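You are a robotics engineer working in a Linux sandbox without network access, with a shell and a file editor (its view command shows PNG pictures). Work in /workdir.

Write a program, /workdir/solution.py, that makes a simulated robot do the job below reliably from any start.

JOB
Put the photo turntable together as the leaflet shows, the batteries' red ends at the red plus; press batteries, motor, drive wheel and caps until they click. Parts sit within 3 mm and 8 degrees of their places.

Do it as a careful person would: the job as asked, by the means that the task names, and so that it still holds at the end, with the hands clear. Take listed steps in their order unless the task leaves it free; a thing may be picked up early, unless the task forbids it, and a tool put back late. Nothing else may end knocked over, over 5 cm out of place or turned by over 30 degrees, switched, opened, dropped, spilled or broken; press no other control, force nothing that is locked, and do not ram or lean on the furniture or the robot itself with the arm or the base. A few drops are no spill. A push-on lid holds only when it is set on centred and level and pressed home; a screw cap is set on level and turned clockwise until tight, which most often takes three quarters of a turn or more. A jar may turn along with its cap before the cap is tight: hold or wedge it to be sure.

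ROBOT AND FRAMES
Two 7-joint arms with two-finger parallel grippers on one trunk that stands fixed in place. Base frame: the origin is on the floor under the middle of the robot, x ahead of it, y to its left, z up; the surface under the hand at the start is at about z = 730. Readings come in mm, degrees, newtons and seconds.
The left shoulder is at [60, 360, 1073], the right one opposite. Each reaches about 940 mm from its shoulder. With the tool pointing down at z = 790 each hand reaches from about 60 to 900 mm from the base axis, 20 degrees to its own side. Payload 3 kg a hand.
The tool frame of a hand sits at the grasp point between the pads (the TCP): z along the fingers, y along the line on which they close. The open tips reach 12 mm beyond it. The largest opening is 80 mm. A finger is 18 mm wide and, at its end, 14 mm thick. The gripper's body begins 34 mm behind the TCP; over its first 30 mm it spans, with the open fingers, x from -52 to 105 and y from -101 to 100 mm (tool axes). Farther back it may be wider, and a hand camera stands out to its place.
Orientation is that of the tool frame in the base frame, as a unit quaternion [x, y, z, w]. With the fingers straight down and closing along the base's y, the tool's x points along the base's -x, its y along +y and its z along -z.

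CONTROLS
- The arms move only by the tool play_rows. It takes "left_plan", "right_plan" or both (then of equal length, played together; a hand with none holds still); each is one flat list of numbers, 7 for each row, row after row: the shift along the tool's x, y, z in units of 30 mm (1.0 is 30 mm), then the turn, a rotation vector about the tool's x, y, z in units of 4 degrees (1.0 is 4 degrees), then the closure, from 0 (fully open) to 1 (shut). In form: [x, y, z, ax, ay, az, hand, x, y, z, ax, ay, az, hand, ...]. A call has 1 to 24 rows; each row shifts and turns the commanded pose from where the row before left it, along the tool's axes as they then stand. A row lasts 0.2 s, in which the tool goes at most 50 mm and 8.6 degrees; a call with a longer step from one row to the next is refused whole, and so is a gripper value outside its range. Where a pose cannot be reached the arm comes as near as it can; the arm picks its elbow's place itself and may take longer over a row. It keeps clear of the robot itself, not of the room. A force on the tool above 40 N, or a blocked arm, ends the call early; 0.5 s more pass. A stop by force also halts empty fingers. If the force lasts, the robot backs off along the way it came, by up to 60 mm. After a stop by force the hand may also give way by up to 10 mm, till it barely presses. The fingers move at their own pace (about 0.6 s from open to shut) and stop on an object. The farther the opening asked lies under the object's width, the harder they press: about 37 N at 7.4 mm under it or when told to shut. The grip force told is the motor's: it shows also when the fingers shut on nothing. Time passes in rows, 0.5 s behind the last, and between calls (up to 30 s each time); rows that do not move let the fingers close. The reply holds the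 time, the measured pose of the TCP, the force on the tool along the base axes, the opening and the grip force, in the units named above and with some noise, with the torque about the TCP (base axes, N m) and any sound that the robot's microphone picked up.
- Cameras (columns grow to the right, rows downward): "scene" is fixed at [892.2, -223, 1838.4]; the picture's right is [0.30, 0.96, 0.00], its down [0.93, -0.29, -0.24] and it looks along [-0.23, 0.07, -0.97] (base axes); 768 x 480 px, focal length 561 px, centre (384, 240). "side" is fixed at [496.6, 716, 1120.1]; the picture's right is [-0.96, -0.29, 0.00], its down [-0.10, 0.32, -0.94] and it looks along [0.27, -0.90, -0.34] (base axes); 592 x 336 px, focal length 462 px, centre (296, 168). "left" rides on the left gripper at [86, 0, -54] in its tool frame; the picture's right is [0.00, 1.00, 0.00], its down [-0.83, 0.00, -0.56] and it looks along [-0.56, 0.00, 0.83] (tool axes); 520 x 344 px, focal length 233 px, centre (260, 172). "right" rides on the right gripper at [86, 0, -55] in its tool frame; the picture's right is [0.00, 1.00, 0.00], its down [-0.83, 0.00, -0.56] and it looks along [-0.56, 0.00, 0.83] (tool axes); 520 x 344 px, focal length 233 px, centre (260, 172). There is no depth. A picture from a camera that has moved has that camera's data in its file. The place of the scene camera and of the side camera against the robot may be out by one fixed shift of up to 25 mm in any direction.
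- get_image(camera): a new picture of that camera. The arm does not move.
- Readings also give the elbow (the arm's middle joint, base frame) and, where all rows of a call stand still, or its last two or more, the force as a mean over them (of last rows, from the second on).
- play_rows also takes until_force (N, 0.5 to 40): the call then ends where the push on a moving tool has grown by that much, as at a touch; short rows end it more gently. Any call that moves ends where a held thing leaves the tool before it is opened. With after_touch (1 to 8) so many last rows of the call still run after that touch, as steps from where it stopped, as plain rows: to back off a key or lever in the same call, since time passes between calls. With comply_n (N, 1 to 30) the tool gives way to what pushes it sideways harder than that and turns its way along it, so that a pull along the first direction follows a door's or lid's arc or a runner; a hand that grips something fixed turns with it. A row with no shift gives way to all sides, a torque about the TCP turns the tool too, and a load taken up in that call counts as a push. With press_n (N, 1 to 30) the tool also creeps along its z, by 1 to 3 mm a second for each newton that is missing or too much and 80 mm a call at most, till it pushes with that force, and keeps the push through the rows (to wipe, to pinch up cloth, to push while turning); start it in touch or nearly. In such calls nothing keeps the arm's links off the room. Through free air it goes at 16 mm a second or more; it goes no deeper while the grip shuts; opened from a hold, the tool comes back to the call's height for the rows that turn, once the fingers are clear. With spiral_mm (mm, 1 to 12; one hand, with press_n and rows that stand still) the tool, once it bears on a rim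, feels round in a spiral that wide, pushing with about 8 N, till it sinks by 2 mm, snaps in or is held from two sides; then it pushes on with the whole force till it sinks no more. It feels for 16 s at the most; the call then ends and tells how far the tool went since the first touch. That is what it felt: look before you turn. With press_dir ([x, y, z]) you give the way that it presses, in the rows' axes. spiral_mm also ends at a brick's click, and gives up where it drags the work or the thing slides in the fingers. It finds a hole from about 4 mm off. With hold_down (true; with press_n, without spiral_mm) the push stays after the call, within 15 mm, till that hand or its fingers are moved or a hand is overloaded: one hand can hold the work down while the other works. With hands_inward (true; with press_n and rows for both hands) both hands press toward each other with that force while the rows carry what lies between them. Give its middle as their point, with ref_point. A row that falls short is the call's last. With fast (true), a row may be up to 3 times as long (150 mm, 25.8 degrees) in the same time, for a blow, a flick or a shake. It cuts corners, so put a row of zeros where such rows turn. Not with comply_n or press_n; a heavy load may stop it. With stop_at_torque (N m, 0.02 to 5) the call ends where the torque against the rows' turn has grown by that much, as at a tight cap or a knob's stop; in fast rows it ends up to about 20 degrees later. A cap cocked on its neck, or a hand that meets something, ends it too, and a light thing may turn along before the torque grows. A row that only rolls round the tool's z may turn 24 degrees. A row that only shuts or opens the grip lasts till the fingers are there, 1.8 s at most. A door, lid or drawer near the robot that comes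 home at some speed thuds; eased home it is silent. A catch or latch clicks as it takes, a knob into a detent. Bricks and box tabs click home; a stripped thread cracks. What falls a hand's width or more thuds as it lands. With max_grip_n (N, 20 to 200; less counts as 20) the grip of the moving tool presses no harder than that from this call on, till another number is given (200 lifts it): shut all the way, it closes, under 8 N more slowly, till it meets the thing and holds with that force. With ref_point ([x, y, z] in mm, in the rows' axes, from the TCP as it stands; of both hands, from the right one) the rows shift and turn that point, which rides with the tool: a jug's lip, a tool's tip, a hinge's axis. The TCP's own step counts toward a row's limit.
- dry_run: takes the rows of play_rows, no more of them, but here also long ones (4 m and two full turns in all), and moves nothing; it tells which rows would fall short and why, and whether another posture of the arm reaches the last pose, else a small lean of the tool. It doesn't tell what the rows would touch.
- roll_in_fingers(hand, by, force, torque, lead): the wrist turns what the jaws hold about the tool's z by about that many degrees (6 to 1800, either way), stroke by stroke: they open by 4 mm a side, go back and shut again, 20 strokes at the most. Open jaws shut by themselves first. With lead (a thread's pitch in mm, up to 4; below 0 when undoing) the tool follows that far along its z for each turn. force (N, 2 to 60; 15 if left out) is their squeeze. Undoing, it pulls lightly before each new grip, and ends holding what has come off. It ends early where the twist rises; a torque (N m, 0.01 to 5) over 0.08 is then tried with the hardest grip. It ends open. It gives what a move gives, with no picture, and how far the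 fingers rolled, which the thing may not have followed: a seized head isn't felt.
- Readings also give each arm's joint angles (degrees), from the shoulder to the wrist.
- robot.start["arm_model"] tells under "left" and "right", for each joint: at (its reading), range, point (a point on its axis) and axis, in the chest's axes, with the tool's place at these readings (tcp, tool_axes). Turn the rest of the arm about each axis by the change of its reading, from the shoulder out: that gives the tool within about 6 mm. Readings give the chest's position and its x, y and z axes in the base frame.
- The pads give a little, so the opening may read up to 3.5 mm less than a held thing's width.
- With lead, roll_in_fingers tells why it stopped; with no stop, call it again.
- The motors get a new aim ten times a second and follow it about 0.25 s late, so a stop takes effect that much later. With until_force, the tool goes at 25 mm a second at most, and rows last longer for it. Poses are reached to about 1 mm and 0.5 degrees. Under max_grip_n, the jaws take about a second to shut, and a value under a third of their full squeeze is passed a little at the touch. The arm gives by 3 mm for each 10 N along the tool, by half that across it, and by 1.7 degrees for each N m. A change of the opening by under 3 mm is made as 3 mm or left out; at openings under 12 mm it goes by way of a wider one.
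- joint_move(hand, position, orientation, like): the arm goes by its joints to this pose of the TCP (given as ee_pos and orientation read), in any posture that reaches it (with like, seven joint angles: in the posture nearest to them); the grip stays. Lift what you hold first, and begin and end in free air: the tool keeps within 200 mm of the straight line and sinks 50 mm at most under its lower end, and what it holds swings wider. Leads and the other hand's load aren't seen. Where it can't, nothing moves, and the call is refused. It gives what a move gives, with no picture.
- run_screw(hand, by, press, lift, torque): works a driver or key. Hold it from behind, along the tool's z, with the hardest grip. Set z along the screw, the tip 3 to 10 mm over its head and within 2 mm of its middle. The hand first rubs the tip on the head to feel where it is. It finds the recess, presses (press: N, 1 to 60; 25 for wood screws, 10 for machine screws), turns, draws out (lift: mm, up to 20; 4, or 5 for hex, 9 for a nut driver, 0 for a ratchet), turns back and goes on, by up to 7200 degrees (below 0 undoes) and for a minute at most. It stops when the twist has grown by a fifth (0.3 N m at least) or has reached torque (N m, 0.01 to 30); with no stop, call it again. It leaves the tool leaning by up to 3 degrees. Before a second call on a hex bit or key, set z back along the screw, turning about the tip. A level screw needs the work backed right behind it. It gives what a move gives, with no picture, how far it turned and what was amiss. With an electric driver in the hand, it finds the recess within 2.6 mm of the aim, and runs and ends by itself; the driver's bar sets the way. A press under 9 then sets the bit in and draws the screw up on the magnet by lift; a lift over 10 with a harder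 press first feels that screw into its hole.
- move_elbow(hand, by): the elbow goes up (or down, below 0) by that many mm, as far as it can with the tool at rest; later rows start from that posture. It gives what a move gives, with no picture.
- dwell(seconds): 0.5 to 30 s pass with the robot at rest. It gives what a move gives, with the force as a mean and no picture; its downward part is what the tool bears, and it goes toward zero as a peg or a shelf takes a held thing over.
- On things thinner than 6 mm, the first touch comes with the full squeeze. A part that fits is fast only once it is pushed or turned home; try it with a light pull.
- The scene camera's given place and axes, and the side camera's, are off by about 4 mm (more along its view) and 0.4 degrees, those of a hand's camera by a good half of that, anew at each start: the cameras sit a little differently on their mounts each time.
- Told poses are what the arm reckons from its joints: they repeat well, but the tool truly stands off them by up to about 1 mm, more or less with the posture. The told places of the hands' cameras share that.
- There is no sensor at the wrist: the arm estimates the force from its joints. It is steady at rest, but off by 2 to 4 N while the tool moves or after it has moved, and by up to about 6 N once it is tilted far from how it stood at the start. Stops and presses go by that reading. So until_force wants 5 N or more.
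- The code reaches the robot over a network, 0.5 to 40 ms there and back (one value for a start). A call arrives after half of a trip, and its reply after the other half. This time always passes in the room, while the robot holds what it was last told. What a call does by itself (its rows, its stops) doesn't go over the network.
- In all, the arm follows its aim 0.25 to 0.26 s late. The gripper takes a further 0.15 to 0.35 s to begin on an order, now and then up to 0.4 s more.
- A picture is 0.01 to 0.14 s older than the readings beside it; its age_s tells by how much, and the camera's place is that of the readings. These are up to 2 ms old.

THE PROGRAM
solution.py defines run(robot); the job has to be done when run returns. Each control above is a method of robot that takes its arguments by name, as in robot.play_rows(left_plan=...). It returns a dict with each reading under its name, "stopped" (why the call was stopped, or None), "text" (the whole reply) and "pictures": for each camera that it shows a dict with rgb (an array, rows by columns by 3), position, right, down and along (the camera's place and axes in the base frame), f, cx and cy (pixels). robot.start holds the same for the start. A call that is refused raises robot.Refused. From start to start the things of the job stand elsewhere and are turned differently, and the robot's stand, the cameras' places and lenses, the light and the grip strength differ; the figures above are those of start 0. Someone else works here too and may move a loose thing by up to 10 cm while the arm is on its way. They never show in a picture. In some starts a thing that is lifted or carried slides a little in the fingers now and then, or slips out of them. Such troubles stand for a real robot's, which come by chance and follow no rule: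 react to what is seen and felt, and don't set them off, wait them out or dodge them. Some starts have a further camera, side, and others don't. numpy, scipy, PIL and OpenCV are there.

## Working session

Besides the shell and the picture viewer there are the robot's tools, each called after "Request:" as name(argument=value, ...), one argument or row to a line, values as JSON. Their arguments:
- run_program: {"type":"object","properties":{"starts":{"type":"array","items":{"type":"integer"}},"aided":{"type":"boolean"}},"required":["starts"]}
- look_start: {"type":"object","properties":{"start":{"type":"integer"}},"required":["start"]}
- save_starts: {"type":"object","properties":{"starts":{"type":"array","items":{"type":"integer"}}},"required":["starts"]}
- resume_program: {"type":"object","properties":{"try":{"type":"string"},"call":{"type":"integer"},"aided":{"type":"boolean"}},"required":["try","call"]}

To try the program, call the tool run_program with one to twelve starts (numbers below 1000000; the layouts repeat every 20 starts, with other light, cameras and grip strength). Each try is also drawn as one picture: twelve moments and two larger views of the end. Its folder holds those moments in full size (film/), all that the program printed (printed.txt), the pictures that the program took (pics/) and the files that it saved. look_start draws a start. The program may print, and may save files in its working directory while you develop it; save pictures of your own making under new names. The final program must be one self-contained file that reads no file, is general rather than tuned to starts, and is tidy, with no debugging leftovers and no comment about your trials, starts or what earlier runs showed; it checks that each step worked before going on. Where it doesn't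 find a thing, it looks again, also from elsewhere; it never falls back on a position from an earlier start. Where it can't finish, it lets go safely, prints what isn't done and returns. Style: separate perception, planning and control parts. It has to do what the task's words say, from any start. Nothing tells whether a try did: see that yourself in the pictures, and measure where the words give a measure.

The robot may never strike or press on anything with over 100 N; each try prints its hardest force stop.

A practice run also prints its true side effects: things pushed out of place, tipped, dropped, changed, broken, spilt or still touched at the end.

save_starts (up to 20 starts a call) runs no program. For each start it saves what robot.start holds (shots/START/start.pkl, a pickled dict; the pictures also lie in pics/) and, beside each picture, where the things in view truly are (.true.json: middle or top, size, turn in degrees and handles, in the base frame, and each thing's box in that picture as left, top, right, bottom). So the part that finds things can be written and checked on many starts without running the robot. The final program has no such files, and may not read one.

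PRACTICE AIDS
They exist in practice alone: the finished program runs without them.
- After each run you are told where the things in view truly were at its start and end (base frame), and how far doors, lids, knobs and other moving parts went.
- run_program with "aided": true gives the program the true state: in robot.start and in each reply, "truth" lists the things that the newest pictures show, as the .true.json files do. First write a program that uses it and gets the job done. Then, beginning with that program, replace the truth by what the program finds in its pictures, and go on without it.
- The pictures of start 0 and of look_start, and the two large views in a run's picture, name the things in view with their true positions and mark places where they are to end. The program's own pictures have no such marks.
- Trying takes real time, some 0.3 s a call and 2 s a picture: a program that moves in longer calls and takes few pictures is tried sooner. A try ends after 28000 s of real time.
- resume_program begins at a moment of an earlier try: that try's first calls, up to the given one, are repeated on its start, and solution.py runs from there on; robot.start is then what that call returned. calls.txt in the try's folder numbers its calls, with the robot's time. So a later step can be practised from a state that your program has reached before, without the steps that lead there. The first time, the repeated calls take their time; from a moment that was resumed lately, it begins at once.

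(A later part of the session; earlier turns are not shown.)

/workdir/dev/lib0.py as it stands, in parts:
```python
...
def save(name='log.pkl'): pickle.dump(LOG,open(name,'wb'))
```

Request:
run_program(
  starts=[612,613,614,615,616,617,618,619,3840,58126,270013,804510],
)

```text
start 612: the program ran to its end; ended at 794 s after 575 calls; force stops 0; side effects: none; picture: runs/049_start612/film.png
truly, at the start (base frame, mm): turntable base middle [779.0, -250.0, 759.0], turned -90.0 degrees; roller middle [653.0, -406.0, 747.0], turned -90.0 degrees; roller middle [654.0, -458.0, 747.0], turned -90.0 degrees; roller middle [654.0, -510.0, 747.0], turned -90.0 degrees; roller middle [654.0, -562.0, 747.0], turned -90.0 degrees; roller middle [655.0, -614.0, 747.0], turned -90.0 degrees; roller middle [655.0, -666.0, 747.0], turned -90.0 degrees; circuit board middle [688.0, -5.0, 742.0], turned -91.0 degrees; brass bush middle [725.0, -410.0, 746.0], turned -90.0 degrees; thrust bearing middle [725.0, -475.0, 744.0], turned -90.0 degrees; carrier wheel middle [816.0, -614.0, 745.0], turned -112.0 degrees; platter ring middle [823.0, 102.0, 749.0], turned -91.0 degrees; battery middle [689.0, 150.0, 742.0], turned -91.0 degrees; battery middle [688.0, 70.0, 742.0], turned -91.0 degrees; motor middle [790.0, -410.0, 748.0], turned -90.0 degrees; drive wheel middle [790.0, -475.0, 739.0], turned -90.0 degrees
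truly, at the end (base frame, mm): turntable base middle [739.0, -244.0, 759.0], turned -87.0 degrees; roller middle [764.0, -314.0, 759.0], turned -87.0 degrees; roller middle [822.0, -275.0, 759.0], turned 153.0 degrees; roller middle [819.0, -205.0, 759.0], turned -147.0 degrees; roller middle [700.0, -282.0, 759.0], turned -147.0 degrees; roller middle [696.0, -211.0, 759.0], turned 153.0 degrees; roller middle [756.0, -173.0, 759.0], turned -87.0 degrees; circuit board middle [758.0, -205.0, 752.0], turned -87.0 degrees; brass bush middle [760.0, -243.0, 753.0], turned -42.0 degrees; thrust bearing middle [760.0, -243.0, 767.0], turned 3.0 degrees; carrier wheel middle [759.0, -243.0, 772.0], turned -88.0 degrees; platter ring middle [760.0, -243.0, 785.0], turned -103.0 degrees; battery middle [728.0, -245.0, 753.0], turned -87.0 degrees; battery middle [792.0, -242.0, 753.0], turned -87.0 degrees; motor middle [762.0, -279.0, 755.0], turned -87.0 degrees; drive wheel middle [762.0, -279.0, 765.0], turned 3.0 degrees
Trying again, as the battery slipped out of the fingers
Trying again, as the battery slipped out of the fingers
Trying again, as the battery may have settled anyhow
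Trying again, as the battery is not where it was
The turntable is put together.

start 613: the program ran to its end; ended at 647 s after 490 calls; force stops 0; side effects: none; picture: runs/049_start613/film.png
truly, at the start (base frame, mm): turntable base middle [785.0, -200.0, 759.0], turned -90.0 degrees; roller middle [637.0, -371.0, 747.0], turned -86.0 degrees; roller middle [641.0, -423.0, 747.0], turned -86.0 degrees; roller middle [644.0, -475.0, 747.0], turned -86.0 degrees; roller middle [648.0, -526.0, 747.0], turned -86.0 degrees; roller middle [652.0, -578.0, 747.0], turned -86.0 degrees; roller middle [655.0, -630.0, 747.0], turned -86.0 degrees; circuit board middle [698.0, 51.0, 742.0], turned -91.0 degrees; brass bush middle [709.0, -371.0, 746.0], turned -86.0 degrees; thrust bearing middle [713.0, -436.0, 744.0], turned -86.0 degrees; carrier wheel middle [824.0, -571.0, 745.0], turned -90.0 degrees; platter ring middle [833.0, 159.0, 749.0], turned -91.0 degrees; battery middle [699.0, 206.0, 742.0], turned -91.0 degrees; battery middle [698.0, 126.0, 742.0], turned -91.0 degrees; motor middle [773.0, -366.0, 748.0], turned -86.0 degrees; drive wheel middle [775.0, -455.0, 739.0], turned -105.0 degrees
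truly, at the end (base frame, mm): turntable base middle [732.0, -196.0, 759.0], turned -89.0 degrees; roller middle [753.0, -266.0, 759.0], turned -90.0 degrees; roller middle [814.0, -231.0, 759.0], turned 151.0 degrees; roller middle [813.0, -160.0, 759.0], turned -150.0 degrees; roller middle [690.0, -160.0, 759.0], turned 151.0 degrees; roller middle [692.0, -231.0, 759.0], turned -149.0 degrees; roller middle [752.0, -125.0, 759.0], turned -90.0 degrees; circuit board middle [752.0, -157.0, 752.0], turned -90.0 degrees; brass bush middle [753.0, -195.0, 753.0], turned -21.0 degrees; thrust bearing middle [752.0, -195.0, 767.0], turned 12.0 degrees; carrier wheel middle [753.0, -195.0, 772.0], turned -90.0 degrees; platter ring middle [752.0, -195.0, 785.0], turned -105.0 degrees; battery middle [721.0, -196.0, 753.0], turned -90.0 degrees; battery middle [785.0, -195.0, 753.0], turned -89.0 degrees; motor middle [753.0, -231.0, 755.0], turned -85.0 degrees; drive wheel middle [753.0, -231.0, 765.0], turned -16.0 degrees
The turntable is put together.

start 614: the program ran to its end; ended at 646 s after 491 calls; force stops 0; side effects: none; picture: runs/049_start614/film.png
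truly, at the start (base frame, mm): turntable base middle [785.0, -200.0, 759.0], turned -90.0 degrees; roller middle [659.0, -358.0, 747.0], turned -88.0 degrees; roller middle [661.0, -410.0, 747.0], turned -88.0 degrees; roller middle [663.0, -461.0, 747.0], turned -88.0 degrees; roller middle [665.0, -513.0, 747.0], turned -88.0 degrees; roller middle [667.0, -565.0, 747.0], turned -88.0 degrees; roller middle [669.0, -617.0, 747.0], turned -88.0 degrees; circuit board middle [687.0, 43.0, 742.0], turned -92.0 degrees; brass bush middle [731.0, -360.0, 746.0], turned -88.0 degrees; thrust bearing middle [733.0, -425.0, 744.0], turned -88.0 degrees; carrier wheel middle [834.0, -582.0, 745.0], turned 19.0 degrees; platter ring middle [824.0, 148.0, 749.0], turned -92.0 degrees; battery middle [691.0, 198.0, 742.0], turned -92.0 degrees; battery middle [688.0, 118.0, 742.0], turned -92.0 degrees; motor middle [796.0, -357.0, 748.0], turned -88.0 degrees; drive wheel middle [798.0, -422.0, 739.0], turned -88.0 degrees
truly, at the end (base frame, mm): turntable base middle [733.0, -200.0, 759.0], turned -91.0 degrees; roller middle [814.0, -237.0, 759.0], turned 149.0 degrees; roller middle [752.0, -271.0, 759.0], turned -91.0 degrees; roller middle [815.0, -166.0, 759.0], turned -151.0 degrees; roller middle [755.0, -130.0, 759.0], turned -91.0 degrees; roller middle [692.0, -235.0, 759.0], turned -151.0 degrees; roller middle [692.0, -164.0, 759.0], turned 149.0 degrees; circuit board middle [754.0, -162.0, 752.0], turned -91.0 degrees; brass bush middle [753.0, -200.0, 753.0], turned -44.0 degrees; thrust bearing middle [753.0, -200.0, 767.0], turned 1.0 degrees; carrier wheel middle [754.0, -200.0, 772.0], turned 29.0 degrees; platter ring middle [754.0, -200.0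, 785.0], turned -90.0 degrees; battery middle [722.0, -200.0, 753.0], turned -92.0 degrees; battery middle [785.0, -201.0, 753.0], turned -91.0 degrees; motor middle [753.0, -236.0, 755.0], turned -89.0 degrees; drive wheel middle [753.0, -236.0, 765.0], turned 1.0 degrees
The turntable is put together.

start 615: the program ran to its end; ended at 671 s after 500 calls; force stops 0; side effects: none; picture: runs/049_start615/film.png
truly, at the start (base frame, mm): turntable base middle [785.0, -200.0, 759.0], turned -90.0 degrees; roller middle [669.0, -348.0, 747.0], turned -94.0 degrees; roller middle [665.0, -400.0, 747.0], turned -94.0 degrees; roller middle [661.0, -452.0, 747.0], turned -94.0 degrees; roller middle [658.0, -504.0, 747.0], turned -94.0 degrees; roller middle [654.0, -556.0, 747.0], turned -94.0 degrees; roller middle [651.0, -608.0, 747.0], turned -94.0 degrees; circuit board middle [683.0, 46.0, 742.0], turned -94.0 degrees; brass bush middle [739.0, -358.0, 746.0], turned -94.0 degrees; thrust bearing middle [735.0, -423.0, 744.0], turned -94.0 degrees; carrier wheel middle [815.0, -582.0, 745.0], turned 22.0 degrees; platter ring middle [843.0, 135.0, 749.0], turned 89.0 degrees; battery middle [692.0, 201.0, 742.0], turned -94.0 degrees; battery middle [686.0, 121.0, 742.0], turned -94.0 degrees; motor middle [804.0, -363.0, 748.0], turned -94.0 degrees; drive wheel middle [800.0, -428.0, 739.0], turned -94.0 degrees
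truly, at the end (base frame, mm): turntable base middle [728.0, -197.0, 759.0], turned -89.0 degrees; roller middle [747.0, -125.0, 759.0], turned -86.0 degrees; roller middle [751.0, -267.0, 759.0], turned -89.0 degrees; roller middle [688.0, -234.0, 759.0], turned -148.0 degrees; roller middle [686.0, -163.0, 759.0], turned 151.0 degrees; circuit board middle [749.0, -158.0, 752.0], turned -89.0 degrees; brass bush middle [749.0, -197.0, 753.0], turned -138.0 degrees; thrust bearing middle [749.0, -197.0, 767.0], turned -3.0 degrees; carrier wheel middle [749.0, -197.0, 772.0], turned 32.0 degrees; platter ring middle [749.0, -196.0, 785.0], turned 45.0 degrees; battery middle [781.0, -196.0, 753.0], turned -89.0 degrees; battery middle [717.0, -197.0, 753.0], turned -88.0 degrees; motor middle [750.0, -233.0, 755.0], turned -93.0 degrees; drive wheel middle [750.0, -233.0, 765.0], turned -3.0 degrees; centre cap middle [749.0, -197.0, 788.0], turned -92.0 degrees; speed knob middle [637.0, -179.0, 749.0], turned -92.0 degrees
Trying again, as the roller is not where it was
The turntable is put together.

start 616: the program ran to its end; ended at 646 s after 489 calls; force stops 0; side effects: none; picture: runs/049_start616/film.png
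truly, at the start (base frame, mm): turntable base middle [782.0, -197.0, 759.0], turned -90.0 degrees; roller middle [652.0, -360.0, 747.0], turned -86.0 degrees; roller middle [656.0, -411.0, 747.0], turned -86.0 degrees; roller middle [659.0, -463.0, 747.0], turned -86.0 degrees; roller middle [663.0, -515.0, 747.0], turned -86.0 degrees; roller middle [667.0, -567.0, 747.0], turned -86.0 degrees; roller middle [671.0, -619.0, 747.0], turned -86.0 degrees; circuit board middle [670.0, 40.0, 742.0], turned -90.0 degrees; brass bush middle [724.0, -359.0, 746.0], turned -86.0 degrees; thrust bearing middle [728.0, -424.0, 744.0], turned -86.0 degrees; carrier wheel middle [838.0, -582.0, 745.0], turned -45.0 degrees; platter ring middle [842.0, 156.0, 749.0], turned -42.0 degrees; battery middle [668.0, 195.0, 742.0], turned -90.0 degrees; battery middle [668.0, 115.0, 742.0], turned -90.0 degrees; motor middle [788.0, -355.0, 748.0], turned -86.0 degrees; drive wheel middle [793.0, -420.0, 739.0], turned -86.0 degrees
truly, at the end (base frame, mm): turntable base middle [730.0, -196.0, 759.0], turned -89.0 degrees; roller middle [752.0, -267.0, 759.0], turned -89.0 degrees; roller middle [750.0, -126.0, 759.0], turned -88.0 degrees; roller middle [811.0, -160.0, 759.0], turned -149.0 degrees; roller middle [813.0, -230.0, 759.0], turned 151.0 degrees; roller middle [690.0, -233.0, 759.0], turned -149.0 degrees; roller middle [688.0, -162.0, 759.0], turned 151.0 degrees; circuit board middle [750.0, -158.0, 752.0], turned -89.0 degrees; brass bush middle [752.0, -196.0, 753.0], turned -40.0 degrees; thrust bearing middle [751.0, -196.0, 767.0], turned 5.0 degrees; carrier wheel middle [751.0, -196.0, 772.0], turned 31.0 degrees; platter ring middle [751.0, -196.0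, 785.0], turned -55.0 degrees; battery middle [719.0, -196.0, 753.0], turned -88.0 degrees; battery middle [783.0, -195.0, 753.0], turned -88.0 degrees; motor middle [752.0, -232.0, 755.0], turned -85.0 degrees; drive wheel middle [752.0, -232.0, 765.0], turned 5.0 degrees
The turntable is put together.

start 617: the program ran to its end; ended at 717 s after 525 calls; force stops 0; side effects: none; picture: runs/049_start617/film.png
truly, at the start (base frame, mm): turntable base middle [790.0, -255.0, 759.0], turned -87.0 degrees; roller middle [669.0, -405.0, 747.0], turned -90.0 degrees; roller middle [669.0, -457.0, 747.0], turned -90.0 degrees; roller middle [669.0, -509.0, 747.0], turned -90.0 degrees; roller middle [669.0, -561.0, 747.0], turned -90.0 degrees; roller middle [669.0, -613.0, 747.0], turned -90.0 degrees; roller middle [669.0, -665.0, 747.0], turned -90.0 degrees; circuit board middle [681.0, 3.0, 742.0], turned -93.0 degrees; brass bush middle [740.0, -410.0, 746.0], turned -90.0 degrees; thrust bearing middle [740.0, -475.0, 744.0], turned -90.0 degrees; carrier wheel middle [805.0, -603.0, 745.0], turned -90.0 degrees; platter ring middle [820.0, 105.0, 749.0], turned -93.0 degrees; battery middle [688.0, 157.0, 742.0], turned -93.0 degrees; battery middle [684.0, 78.0, 742.0], turned -93.0 degrees; motor middle [805.0, -410.0, 748.0], turned -90.0 degrees; drive wheel middle [854.0, -475.0, 739.0], turned 127.0 degrees
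truly, at the end (base frame, mm): turntable base middle [745.0, -260.0, 759.0], turned -90.0 degrees; roller middle [826.0, -224.0, 759.0], turned -149.0 degrees; roller middle [827.0, -295.0, 759.0], turned 150.0 degrees; roller middle [766.0, -330.0, 759.0], turned -89.0 degrees; roller middle [704.0, -295.0, 759.0], turned -149.0 degrees; roller middle [704.0, -223.0, 759.0], turned 150.0 degrees; circuit board middle [765.0, -222.0, 752.0], turned -90.0 degrees; brass bush middle [765.0, -260.0, 753.0], turned -44.0 degrees; thrust bearing middle [765.0, -259.0, 767.0], turned 1.0 degrees; carrier wheel middle [765.0, -260.0, 772.0], turned -90.0 degrees; platter ring middle [766.0, -260.0, 785.0], turned -108.0 degrees; battery middle [798.0, -259.0, 753.0], turned -90.0 degrees; motor middle [765.0, -295.0, 755.0], turned -17.0 degrees; drive wheel middle [765.0, -295.0, 765.0], turned -143.0 degrees; centre cap middle [765.0, -259.0, 788.0], turned -94.0 degrees; speed knob middle [653.0, -240.0, 749.0], turned -93.0 degrees
Trying again, as the motor is not where it was
Trying again, as the roller is not where it was
Trying again, as the roller is not where it was
The turntable is put together.

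start 618: the program ran to its end; ended at 929 s after 636 calls; force stops 0; side effects: none; picture: runs/049_start618/film.png
truly, at the start (base frame, mm): turntable base middle [785.0, -200.0, 759.0], turned -90.0 degrees; roller middle [669.0, -355.0, 747.0], turned -90.0 degrees; roller middle [669.0, -407.0, 747.0], turned -90.0 degrees; roller middle [669.0, -459.0, 747.0], turned -90.0 degrees; roller middle [669.0, -511.0, 747.0], turned -90.0 degrees; roller middle [669.0, -563.0, 747.0], turned -90.0 degrees; roller middle [669.0, -615.0, 747.0], turned -90.0 degrees; circuit board middle [670.0, 40.0, 742.0], turned -90.0 degrees; brass bush middle [740.0, -360.0, 746.0], turned -90.0 degrees; thrust bearing middle [740.0, -425.0, 744.0], turned -90.0 degrees; carrier wheel middle [805.0, -553.0, 745.0], turned -90.0 degrees; platter ring middle [793.0, 117.0, 748.0], turned 86.0 degrees; battery middle [668.0, 195.0, 742.0], turned -90.0 degrees; battery middle [668.0, 115.0, 742.0], turned -90.0 degrees; motor middle [805.0, -360.0, 748.0], turned -90.0 degrees; drive wheel middle [805.0, -425.0, 739.0], turned -90.0 degrees
truly, at the end (base frame, mm): turntable base middle [728.0, -195.0, 759.0], turned -87.0 degrees; roller middle [753.0, -265.0, 759.0], turned -87.0 degrees; roller middle [746.0, -124.0, 759.0], turned -87.0 degrees; roller middle [812.0, -226.0, 759.0], turned 152.0 degrees; roller middle [689.0, -233.0, 759.0], turned -147.0 degrees; roller middle [685.0, -161.0, 759.0], turned 153.0 degrees; circuit board middle [747.0, -155.0, 752.0], turned -87.0 degrees; brass bush middle [749.0, -193.0, 753.0], turned -38.0 degrees; thrust bearing middle [749.0, -193.0, 767.0], turned 3.0 degrees; carrier wheel middle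 [749.0, -194.0, 772.0], turned -87.0 degrees; platter ring middle [749.0, -194.0, 785.0], turned 87.0 degrees; battery middle [781.0, -192.0, 753.0], turned -87.0 degrees; battery middle [717.0, -195.0, 753.0], turned -87.0 degrees; motor middle [751.0, -230.0, 755.0], turned -87.0 degrees; drive wheel middle [751.0, -230.0, 765.0], turned -18.0 degrees; centre cap middle [749.0, -194.0, 788.0], turned -106.0 degrees
Trying again, as the battery slipped out of the fingers
Trying again, as the roller is not where it was
Trying again, as the brass bush slipped out of the fingers
Trying again, as the carrier wheel has slid in the fingers
Trying again, as the carrier wheel slipped out of the fingers
Trying again, as the carrier wheel is not where it was
The turntable is put together.

start 619: the program ran to its end; ended at 660 s after 498 calls; force stops 0; side effects: none; picture: runs/049_start619/film.png
truly, at the start (base frame, mm): turntable base middle [790.0, -205.0, 759.0], turned -91.0 degrees; roller middle [669.0, -355.0, 747.0], turned -90.0 degrees; roller middle [669.0, -407.0, 747.0], turned -90.0 degrees; roller middle [669.0, -459.0, 747.0], turned -90.0 degrees; roller middle [669.0, -511.0, 747.0], turned -90.0 degrees; roller middle [669.0, -563.0, 747.0], turned -90.0 degrees; roller middle [669.0, -615.0, 747.0], turned -90.0 degrees; circuit board middle [670.0, 40.0, 742.0], turned -90.0 degrees; brass bush middle [740.0, -360.0, 746.0], turned -90.0 degrees; thrust bearing middle [740.0, -425.0, 744.0], turned -90.0 degrees; carrier wheel middle [805.0, -553.0, 745.0], turned -90.0 degrees; platter ring middle [834.0, 157.0, 749.0], turned 163.0 degrees; battery middle [668.0, 195.0, 742.0], turned -90.0 degrees; battery middle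 [668.0, 115.0, 742.0], turned -90.0 degrees; motor middle [805.0, -360.0, 748.0], turned -90.0 degrees; drive wheel middle [805.0, -425.0, 739.0], turned -90.0 degrees
truly, at the end (base frame, mm): turntable base middle [731.0, -204.0, 759.0], turned -92.0 degrees; roller middle [815.0, -172.0, 759.0], turned -152.0 degrees; roller middle [755.0, -134.0, 759.0], turned -92.0 degrees; roller middle [812.0, -242.0, 759.0], turned 148.0 degrees; roller middle [749.0, -277.0, 759.0], turned -93.0 degrees; roller middle [691.0, -167.0, 759.0], turned 148.0 degrees; roller middle [688.0, -238.0, 759.0], turned -152.0 degrees; circuit board middle [754.0, -167.0, 752.0], turned -92.0 degrees; brass bush middle [752.0, -204.0, 753.0], turned -138.0 degrees; thrust bearing middle [752.0, -205.0, 767.0], turned -3.0 degrees; carrier wheel middle [753.0, -205.0, 772.0], turned -92.0 degrees; platter ring middle [753.0, -204.0, 785.0], turned 132.0 degrees; battery middle [720.0, -203.0, 753.0], turned -93.0 degrees; battery middle [784.0, -206.0, 753.0], turned -93.0 degrees; motor middle [751.0, -241.0, 755.0], turned -93.0 degrees; drive wheel middle [751.0, -241.0, 765.0], turned -2.0 degrees
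Trying again, as the roller is not where it was
The turntable is put together.

start 3840: the program ran to its end; ended at 668 s after 506 calls; force stops 0; side effects: none; picture: runs/049_start3840/film.png
truly, at the start (base frame, mm): turntable base middle [791.0, -207.0, 759.0], turned -91.0 degrees; roller middle [669.0, -355.0, 747.0], turned -90.0 degrees; roller middle [669.0, -407.0, 747.0], turned -90.0 degrees; roller middle [669.0, -459.0, 747.0], turned -90.0 degrees; roller middle [669.0, -511.0, 747.0], turned -90.0 degrees; roller middle [669.0, -563.0, 747.0], turned -90.0 degrees; roller middle [669.0, -615.0, 747.0], turned -90.0 degrees; circuit board middle [691.0, 55.0, 742.0], turned -91.0 degrees; brass bush middle [740.0, -360.0, 746.0], turned -90.0 degrees; thrust bearing middle [740.0, -425.0, 744.0], turned -90.0 degrees; carrier wheel middle [805.0, -553.0, 745.0], turned -90.0 degrees; platter ring middle [826.0, 163.0, 749.0], turned -91.0 degrees; battery middle [692.0, 210.0, 742.0], turned -91.0 degrees; battery middle [691.0, 130.0, 742.0], turned -91.0 degrees; motor middle [805.0, -360.0, 748.0], turned -90.0 degrees; drive wheel middle [817.0, -431.0, 739.0], turned 5.0 degrees
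truly, at the end (base frame, mm): turntable base middle [733.0, -207.0, 759.0], turned -92.0 degrees; roller middle [755.0, -136.0, 759.0], turned -92.0 degrees; roller middle [752.0, -280.0, 759.0], turned -92.0 degrees; roller middle [816.0, -174.0, 759.0], turned -152.0 degrees; roller middle [813.0, -245.0, 759.0], turned 148.0 degrees; roller middle [691.0, -241.0, 759.0], turned -152.0 degrees; roller middle [694.0, -170.0, 759.0], turned 149.0 degrees; circuit board middle [755.0, -170.0, 752.0], turned -92.0 degrees; brass bush middle [754.0, -208.0, 753.0], turned -53.0 degrees; thrust bearing middle [754.0, -208.0, 767.0], turned -2.0 degrees; carrier wheel middle [754.0, -208.0, 772.0], turned -92.0 degrees; platter ring middle [754.0, -208.0, 785.0], turned -92.0 degrees; battery middle [722.0, -207.0, 753.0], turned -92.0 degrees; battery middle [786.0, -209.0, 753.0], turned -92.0 degrees; motor middle [753.0, -244.0, 755.0], turned -92.0 degrees; drive wheel middle [753.0, -244.0, 765.0], turned 129.0 degrees
Trying again, as the brass bush is not where it was
The turntable is put together.

start 58126: the program ran to its end; ended at 643 s after 487 calls; force stops 0; side effects: none; picture: runs/049_start58126/film.png
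truly, at the start (base frame, mm): turntable base middle [785.0, -200.0, 759.0], turned -90.0 degrees; roller middle [669.0, -355.0, 747.0], turned -90.0 degrees; roller middle [669.0, -407.0, 747.0], turned -90.0 degrees; roller middle [669.0, -459.0, 747.0], turned -90.0 degrees; roller middle [669.0, -511.0, 747.0], turned -90.0 degrees; roller middle [669.0, -563.0, 747.0], turned -90.0 degrees; roller middle [669.0, -615.0, 747.0], turned -90.0 degrees; circuit board middle [688.0, 48.0, 742.0], turned -93.0 degrees; brass bush middle [740.0, -360.0, 746.0], turned -90.0 degrees; thrust bearing middle [740.0, -425.0, 744.0], turned -90.0 degrees; carrier wheel middle [805.0, -553.0, 745.0], turned -90.0 degrees; platter ring middle [826.0, 152.0, 749.0], turned -93.0 degrees; battery middle [694.0, 203.0, 742.0], turned -93.0 degrees; battery middle [690.0, 123.0, 742.0], turned -93.0 degrees; motor middle [805.0, -360.0, 748.0], turned -90.0 degrees; drive wheel middle [805.0, -425.0, 739.0], turned -90.0 degrees
truly, at the end (base frame, mm): turntable base middle [734.0, -202.0, 759.0], turned -90.0 degrees; roller middle [755.0, -274.0, 759.0], turned -90.0 degrees; roller middle [755.0, -131.0, 759.0], turned -90.0 degrees; roller middle [816.0, -237.0, 759.0], turned 150.0 degrees; roller middle [816.0, -167.0, 759.0], turned -150.0 degrees; roller middle [693.0, -238.0, 759.0], turned -150.0 degrees; roller middle [692.0, -166.0, 759.0], turned 150.0 degrees; circuit board middle [755.0, -164.0, 752.0], turned -90.0 degrees; brass bush middle [754.0, -202.0, 753.0], turned -45.0 degrees; thrust bearing middle [755.0, -202.0, 767.0], turned 0.0 degrees; carrier wheel middle [755.0, -202.0, 772.0], turned -90.0 degrees; platter ring middle [755.0, -203.0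, 785.0], turned -93.0 degrees; battery middle [723.0, -202.0, 753.0], turned -91.0 degrees; battery middle [787.0, -202.0, 753.0], turned -90.0 degrees; motor middle [755.0, -238.0, 755.0], turned -90.0 degrees; drive wheel middle [755.0, -238.0, 765.0], turned 0.0 degrees
The turntable is put together.

start 270013: the program ran to its end; ended at 644 s after 491 calls; force stops 0; side effects: none; picture: runs/049_start270013/film.png
truly, at the start (base frame, mm): turntable base middle [785.0, -200.0, 759.0], turned -90.0 degrees; roller middle [637.0, -371.0, 747.0], turned -86.0 degrees; roller middle [641.0, -423.0, 747.0], turned -86.0 degrees; roller middle [644.0, -475.0, 747.0], turned -86.0 degrees; roller middle [648.0, -526.0, 747.0], turned -86.0 degrees; roller middle [652.0, -578.0, 747.0], turned -86.0 degrees; roller middle [655.0, -630.0, 747.0], turned -86.0 degrees; circuit board middle [698.0, 51.0, 742.0], turned -91.0 degrees; brass bush middle [709.0, -371.0, 746.0], turned -86.0 degrees; thrust bearing middle [713.0, -436.0, 744.0], turned -86.0 degrees; carrier wheel middle [824.0, -571.0, 745.0], turned -90.0 degrees; platter ring middle [833.0, 159.0, 749.0], turned -91.0 degrees; battery middle [699.0, 206.0, 742.0], turned -91.0 degrees; battery middle [698.0, 126.0, 742.0], turned -91.0 degrees; motor middle [773.0, -366.0, 748.0], turned -86.0 degrees; drive wheel middle [775.0, -455.0, 739.0], turned -105.0 degrees
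truly, at the end (base frame, mm): turntable base middle [730.0, -199.0, 759.0], turned -88.0 degrees; roller middle [749.0, -127.0, 759.0], turned -89.0 degrees; roller middle [812.0, -232.0, 759.0], turned 152.0 degrees; roller middle [811.0, -161.0, 759.0], turned -148.0 degrees; roller middle [687.0, -164.0, 759.0], turned 152.0 degrees; roller middle [690.0, -235.0, 759.0], turned -148.0 degrees; roller middle [753.0, -269.0, 759.0], turned -88.0 degrees; circuit board middle [749.0, -160.0, 752.0], turned -89.0 degrees; brass bush middle [750.0, -198.0, 753.0], turned -39.0 degrees; thrust bearing middle [750.0, -198.0, 767.0], turned 6.0 degrees; carrier wheel middle [751.0, -198.0, 772.0], turned -88.0 degrees; platter ring middle [751.0, -199.0, 785.0], turned 166.0 degrees; battery middle [719.0, -199.0, 753.0], turned -88.0 degrees; battery middle [783.0, -197.0, 753.0], turned -88.0 degrees; motor middle [752.0, -234.0, 755.0], turned -84.0 degrees; drive wheel middle [752.0, -234.0, 765.0], turned -14.0 degrees
The turntable is put together.

start 804510: the program ran to its end; ended at 669 s after 492 calls; force stops 0; side effects: none; picture: runs/049_start804510/film.png
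truly, at the start (base frame, mm): turntable base middle [789.0, -195.0, 759.0], turned -92.0 degrees; roller middle [646.0, -363.0, 747.0], turned -88.0 degrees; roller middle [647.0, -415.0, 747.0], turned -88.0 degrees; roller middle [649.0, -467.0, 747.0], turned -88.0 degrees; roller middle [651.0, -519.0, 747.0], turned -88.0 degrees; roller middle [653.0, -571.0, 747.0], turned -88.0 degrees; roller middle [655.0, -623.0, 747.0], turned -88.0 degrees; circuit board middle [681.0, 54.0, 742.0], turned -91.0 degrees; brass bush middle [717.0, -366.0, 746.0], turned -88.0 degrees; thrust bearing middle [720.0, -431.0, 744.0], turned -88.0 degrees; carrier wheel middle [799.0, -550.0, 745.0], turned 5.0 degrees; platter ring middle [815.0, 162.0, 749.0], turned -91.0 degrees; battery middle [681.0, 209.0, 742.0], turned -91.0 degrees; battery middle [680.0, 129.0, 742.0], turned -91.0 degrees; motor middle [782.0, -363.0, 748.0], turned -88.0 degrees; drive wheel middle [822.0, -427.0, 739.0], turned 178.0 degrees
truly, at the end (base frame, mm): turntable base middle [732.0, -191.0, 759.0], turned -93.0 degrees; roller middle [756.0, -122.0, 759.0], turned -93.0 degrees; roller middle [812.0, -231.0, 759.0], turned 147.0 degrees; roller middle [815.0, -160.0, 759.0], turned -153.0 degrees; roller middle [689.0, -225.0, 759.0], turned -153.0 degrees; roller middle [693.0, -154.0, 759.0], turned 147.0 degrees; roller middle [749.0, -263.0, 759.0], turned -93.0 degrees; circuit board middle [754.0, -155.0, 752.0], turned -93.0 degrees; brass bush middle [753.0, -193.0, 753.0], turned -40.0 degrees; thrust bearing middle [752.0, -192.0, 767.0], turned -1.0 degrees; carrier wheel middle [753.0, -192.0, 772.0], turned 27.0 degrees; platter ring middle [753.0, -192.0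, 785.0], turned -123.0 degrees; battery middle [721.0, -191.0, 753.0], turned -93.0 degrees; battery middle [785.0, -194.0, 753.0], turned -93.0 degrees; motor middle [751.0, -228.0, 755.0], turned -91.0 degrees; drive wheel middle [751.0, -228.0, 765.0], turned -95.0 degrees
The turntable is put together.
```

```bash
cd /workdir && cmp solution.py dev/final_v7.py && echo same && ls runs | tail -30 && ls runs/037_start600 runs/037_start600/film | head -50
```

```text
same
037_start605
037_start606
037_start607
037_start608
037_start609
037_start610
037_start611
038_start603
039_start603
040_start603
041_start603
042_start603
043_start603
044_start603
045_start603
046_start603
047_start603
048_start603
049_start270013
049_start3840
049_start58126
049_start612
049_start613
049_start614
049_start615
049_start616
049_start617
049_start618
049_start619
049_start804510
runs/037_start600:
calls.txt
film
film.png
pics
printed.txt
solution.py

runs/037_start600/film:
00_0s.png
01_24s.png
02_64s.png
03_90s.png
04_139s.png
05_176s.png
06_252s.png
07_311s.png
08_429s.png
09_529s.png
10_687s.png
11_735s.png
```

```bash
cd /workdir && for d in runs/037_start* runs/049_start*; do cmp -s $d/solution.py solution.py && echo -n "same " || echo -n "DIFF "; echo -n "$d: "; tail -1 $d/printed.txt; done
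cat > dev/montage_end.py <<'E'
import sys,glob
from PIL import Image, ImageDraw
ds=sys.argv[2:]
W=440+400+500; H=330
M=Image.new('RGB',(W,H*len(ds)),'white')
for i,d in enumerate(ds):
    f=sorted(glob.glob(d+'/film/*'))[-1]
    a=Image.open(f).convert('RGB').crop((120,40,560,370))
    b=Image.open(d+'/film.png').convert('RGB').crop((1040,760,1280,930)).resize((400,283))
    c=Image.open(sorted(glob.glob(d+'/pics/*.png'))[-1]).convert('RGB').resize((500,330))
    M.paste(a,(0,i*H));M.paste(b,(440,i*H));M.paste(c,(840,i*H))
    ImageDraw.Draw(M).text((445,i*H+295),d,fill='black')
M.save(sys.argv[1])
E
mkdir -p pics
python3 dev/montage_end.py pics/e1.png runs/037_start60{0,1,2,3}
python3 dev/montage_end.py pics/e2.png runs/037_start60{4,5,6,7}
python3 dev/montage_end.py pics/e3.png runs/037_start6{08,09,10,11}
python3 dev/montage_end.py pics/e4.png runs/049_start61{2,3,4,5}
python3 dev/montage_end.py pics/e5.png runs/049_start61{6,7,8,9}
python3 dev/montage_end.py pics/e6.png runs/049_start{3840,58126,270013,804510}
```

```text
same runs/037_start600: The turntable is put together.
same runs/037_start601: The turntable is put together.
same runs/037_start602: The turntable is put together.
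same runs/037_start603: The turntable is put together.
same runs/037_start604: The turntable is put together.
same runs/037_start605: The turntable is put together.
same runs/037_start606: The turntable is put together.
same runs/037_start607: The turntable is put together.
same runs/037_start608: The turntable is put together.
same runs/037_start609: The turntable is put together.
same runs/037_start610: The turntable is put together.
same runs/037_start611: The turntable is put together.
same runs/049_start270013: The turntable is put together.
same runs/049_start3840: The turntable is put together.
same runs/049_start58126: The turntable is put together.
same runs/049_start612: The turntable is put together.
same runs/049_start613: The turntable is put together.
same runs/049_start614: The turntable is put together.
same runs/049_start615: The turntable is put together.
same runs/049_start616: The turntable is put together.
same runs/049_start617: The turntable is put together.
same runs/049_start618: The turntable is put together.
same runs/049_start619: The turntable is put together.
same runs/049_start804510: The turntable is put together.
```

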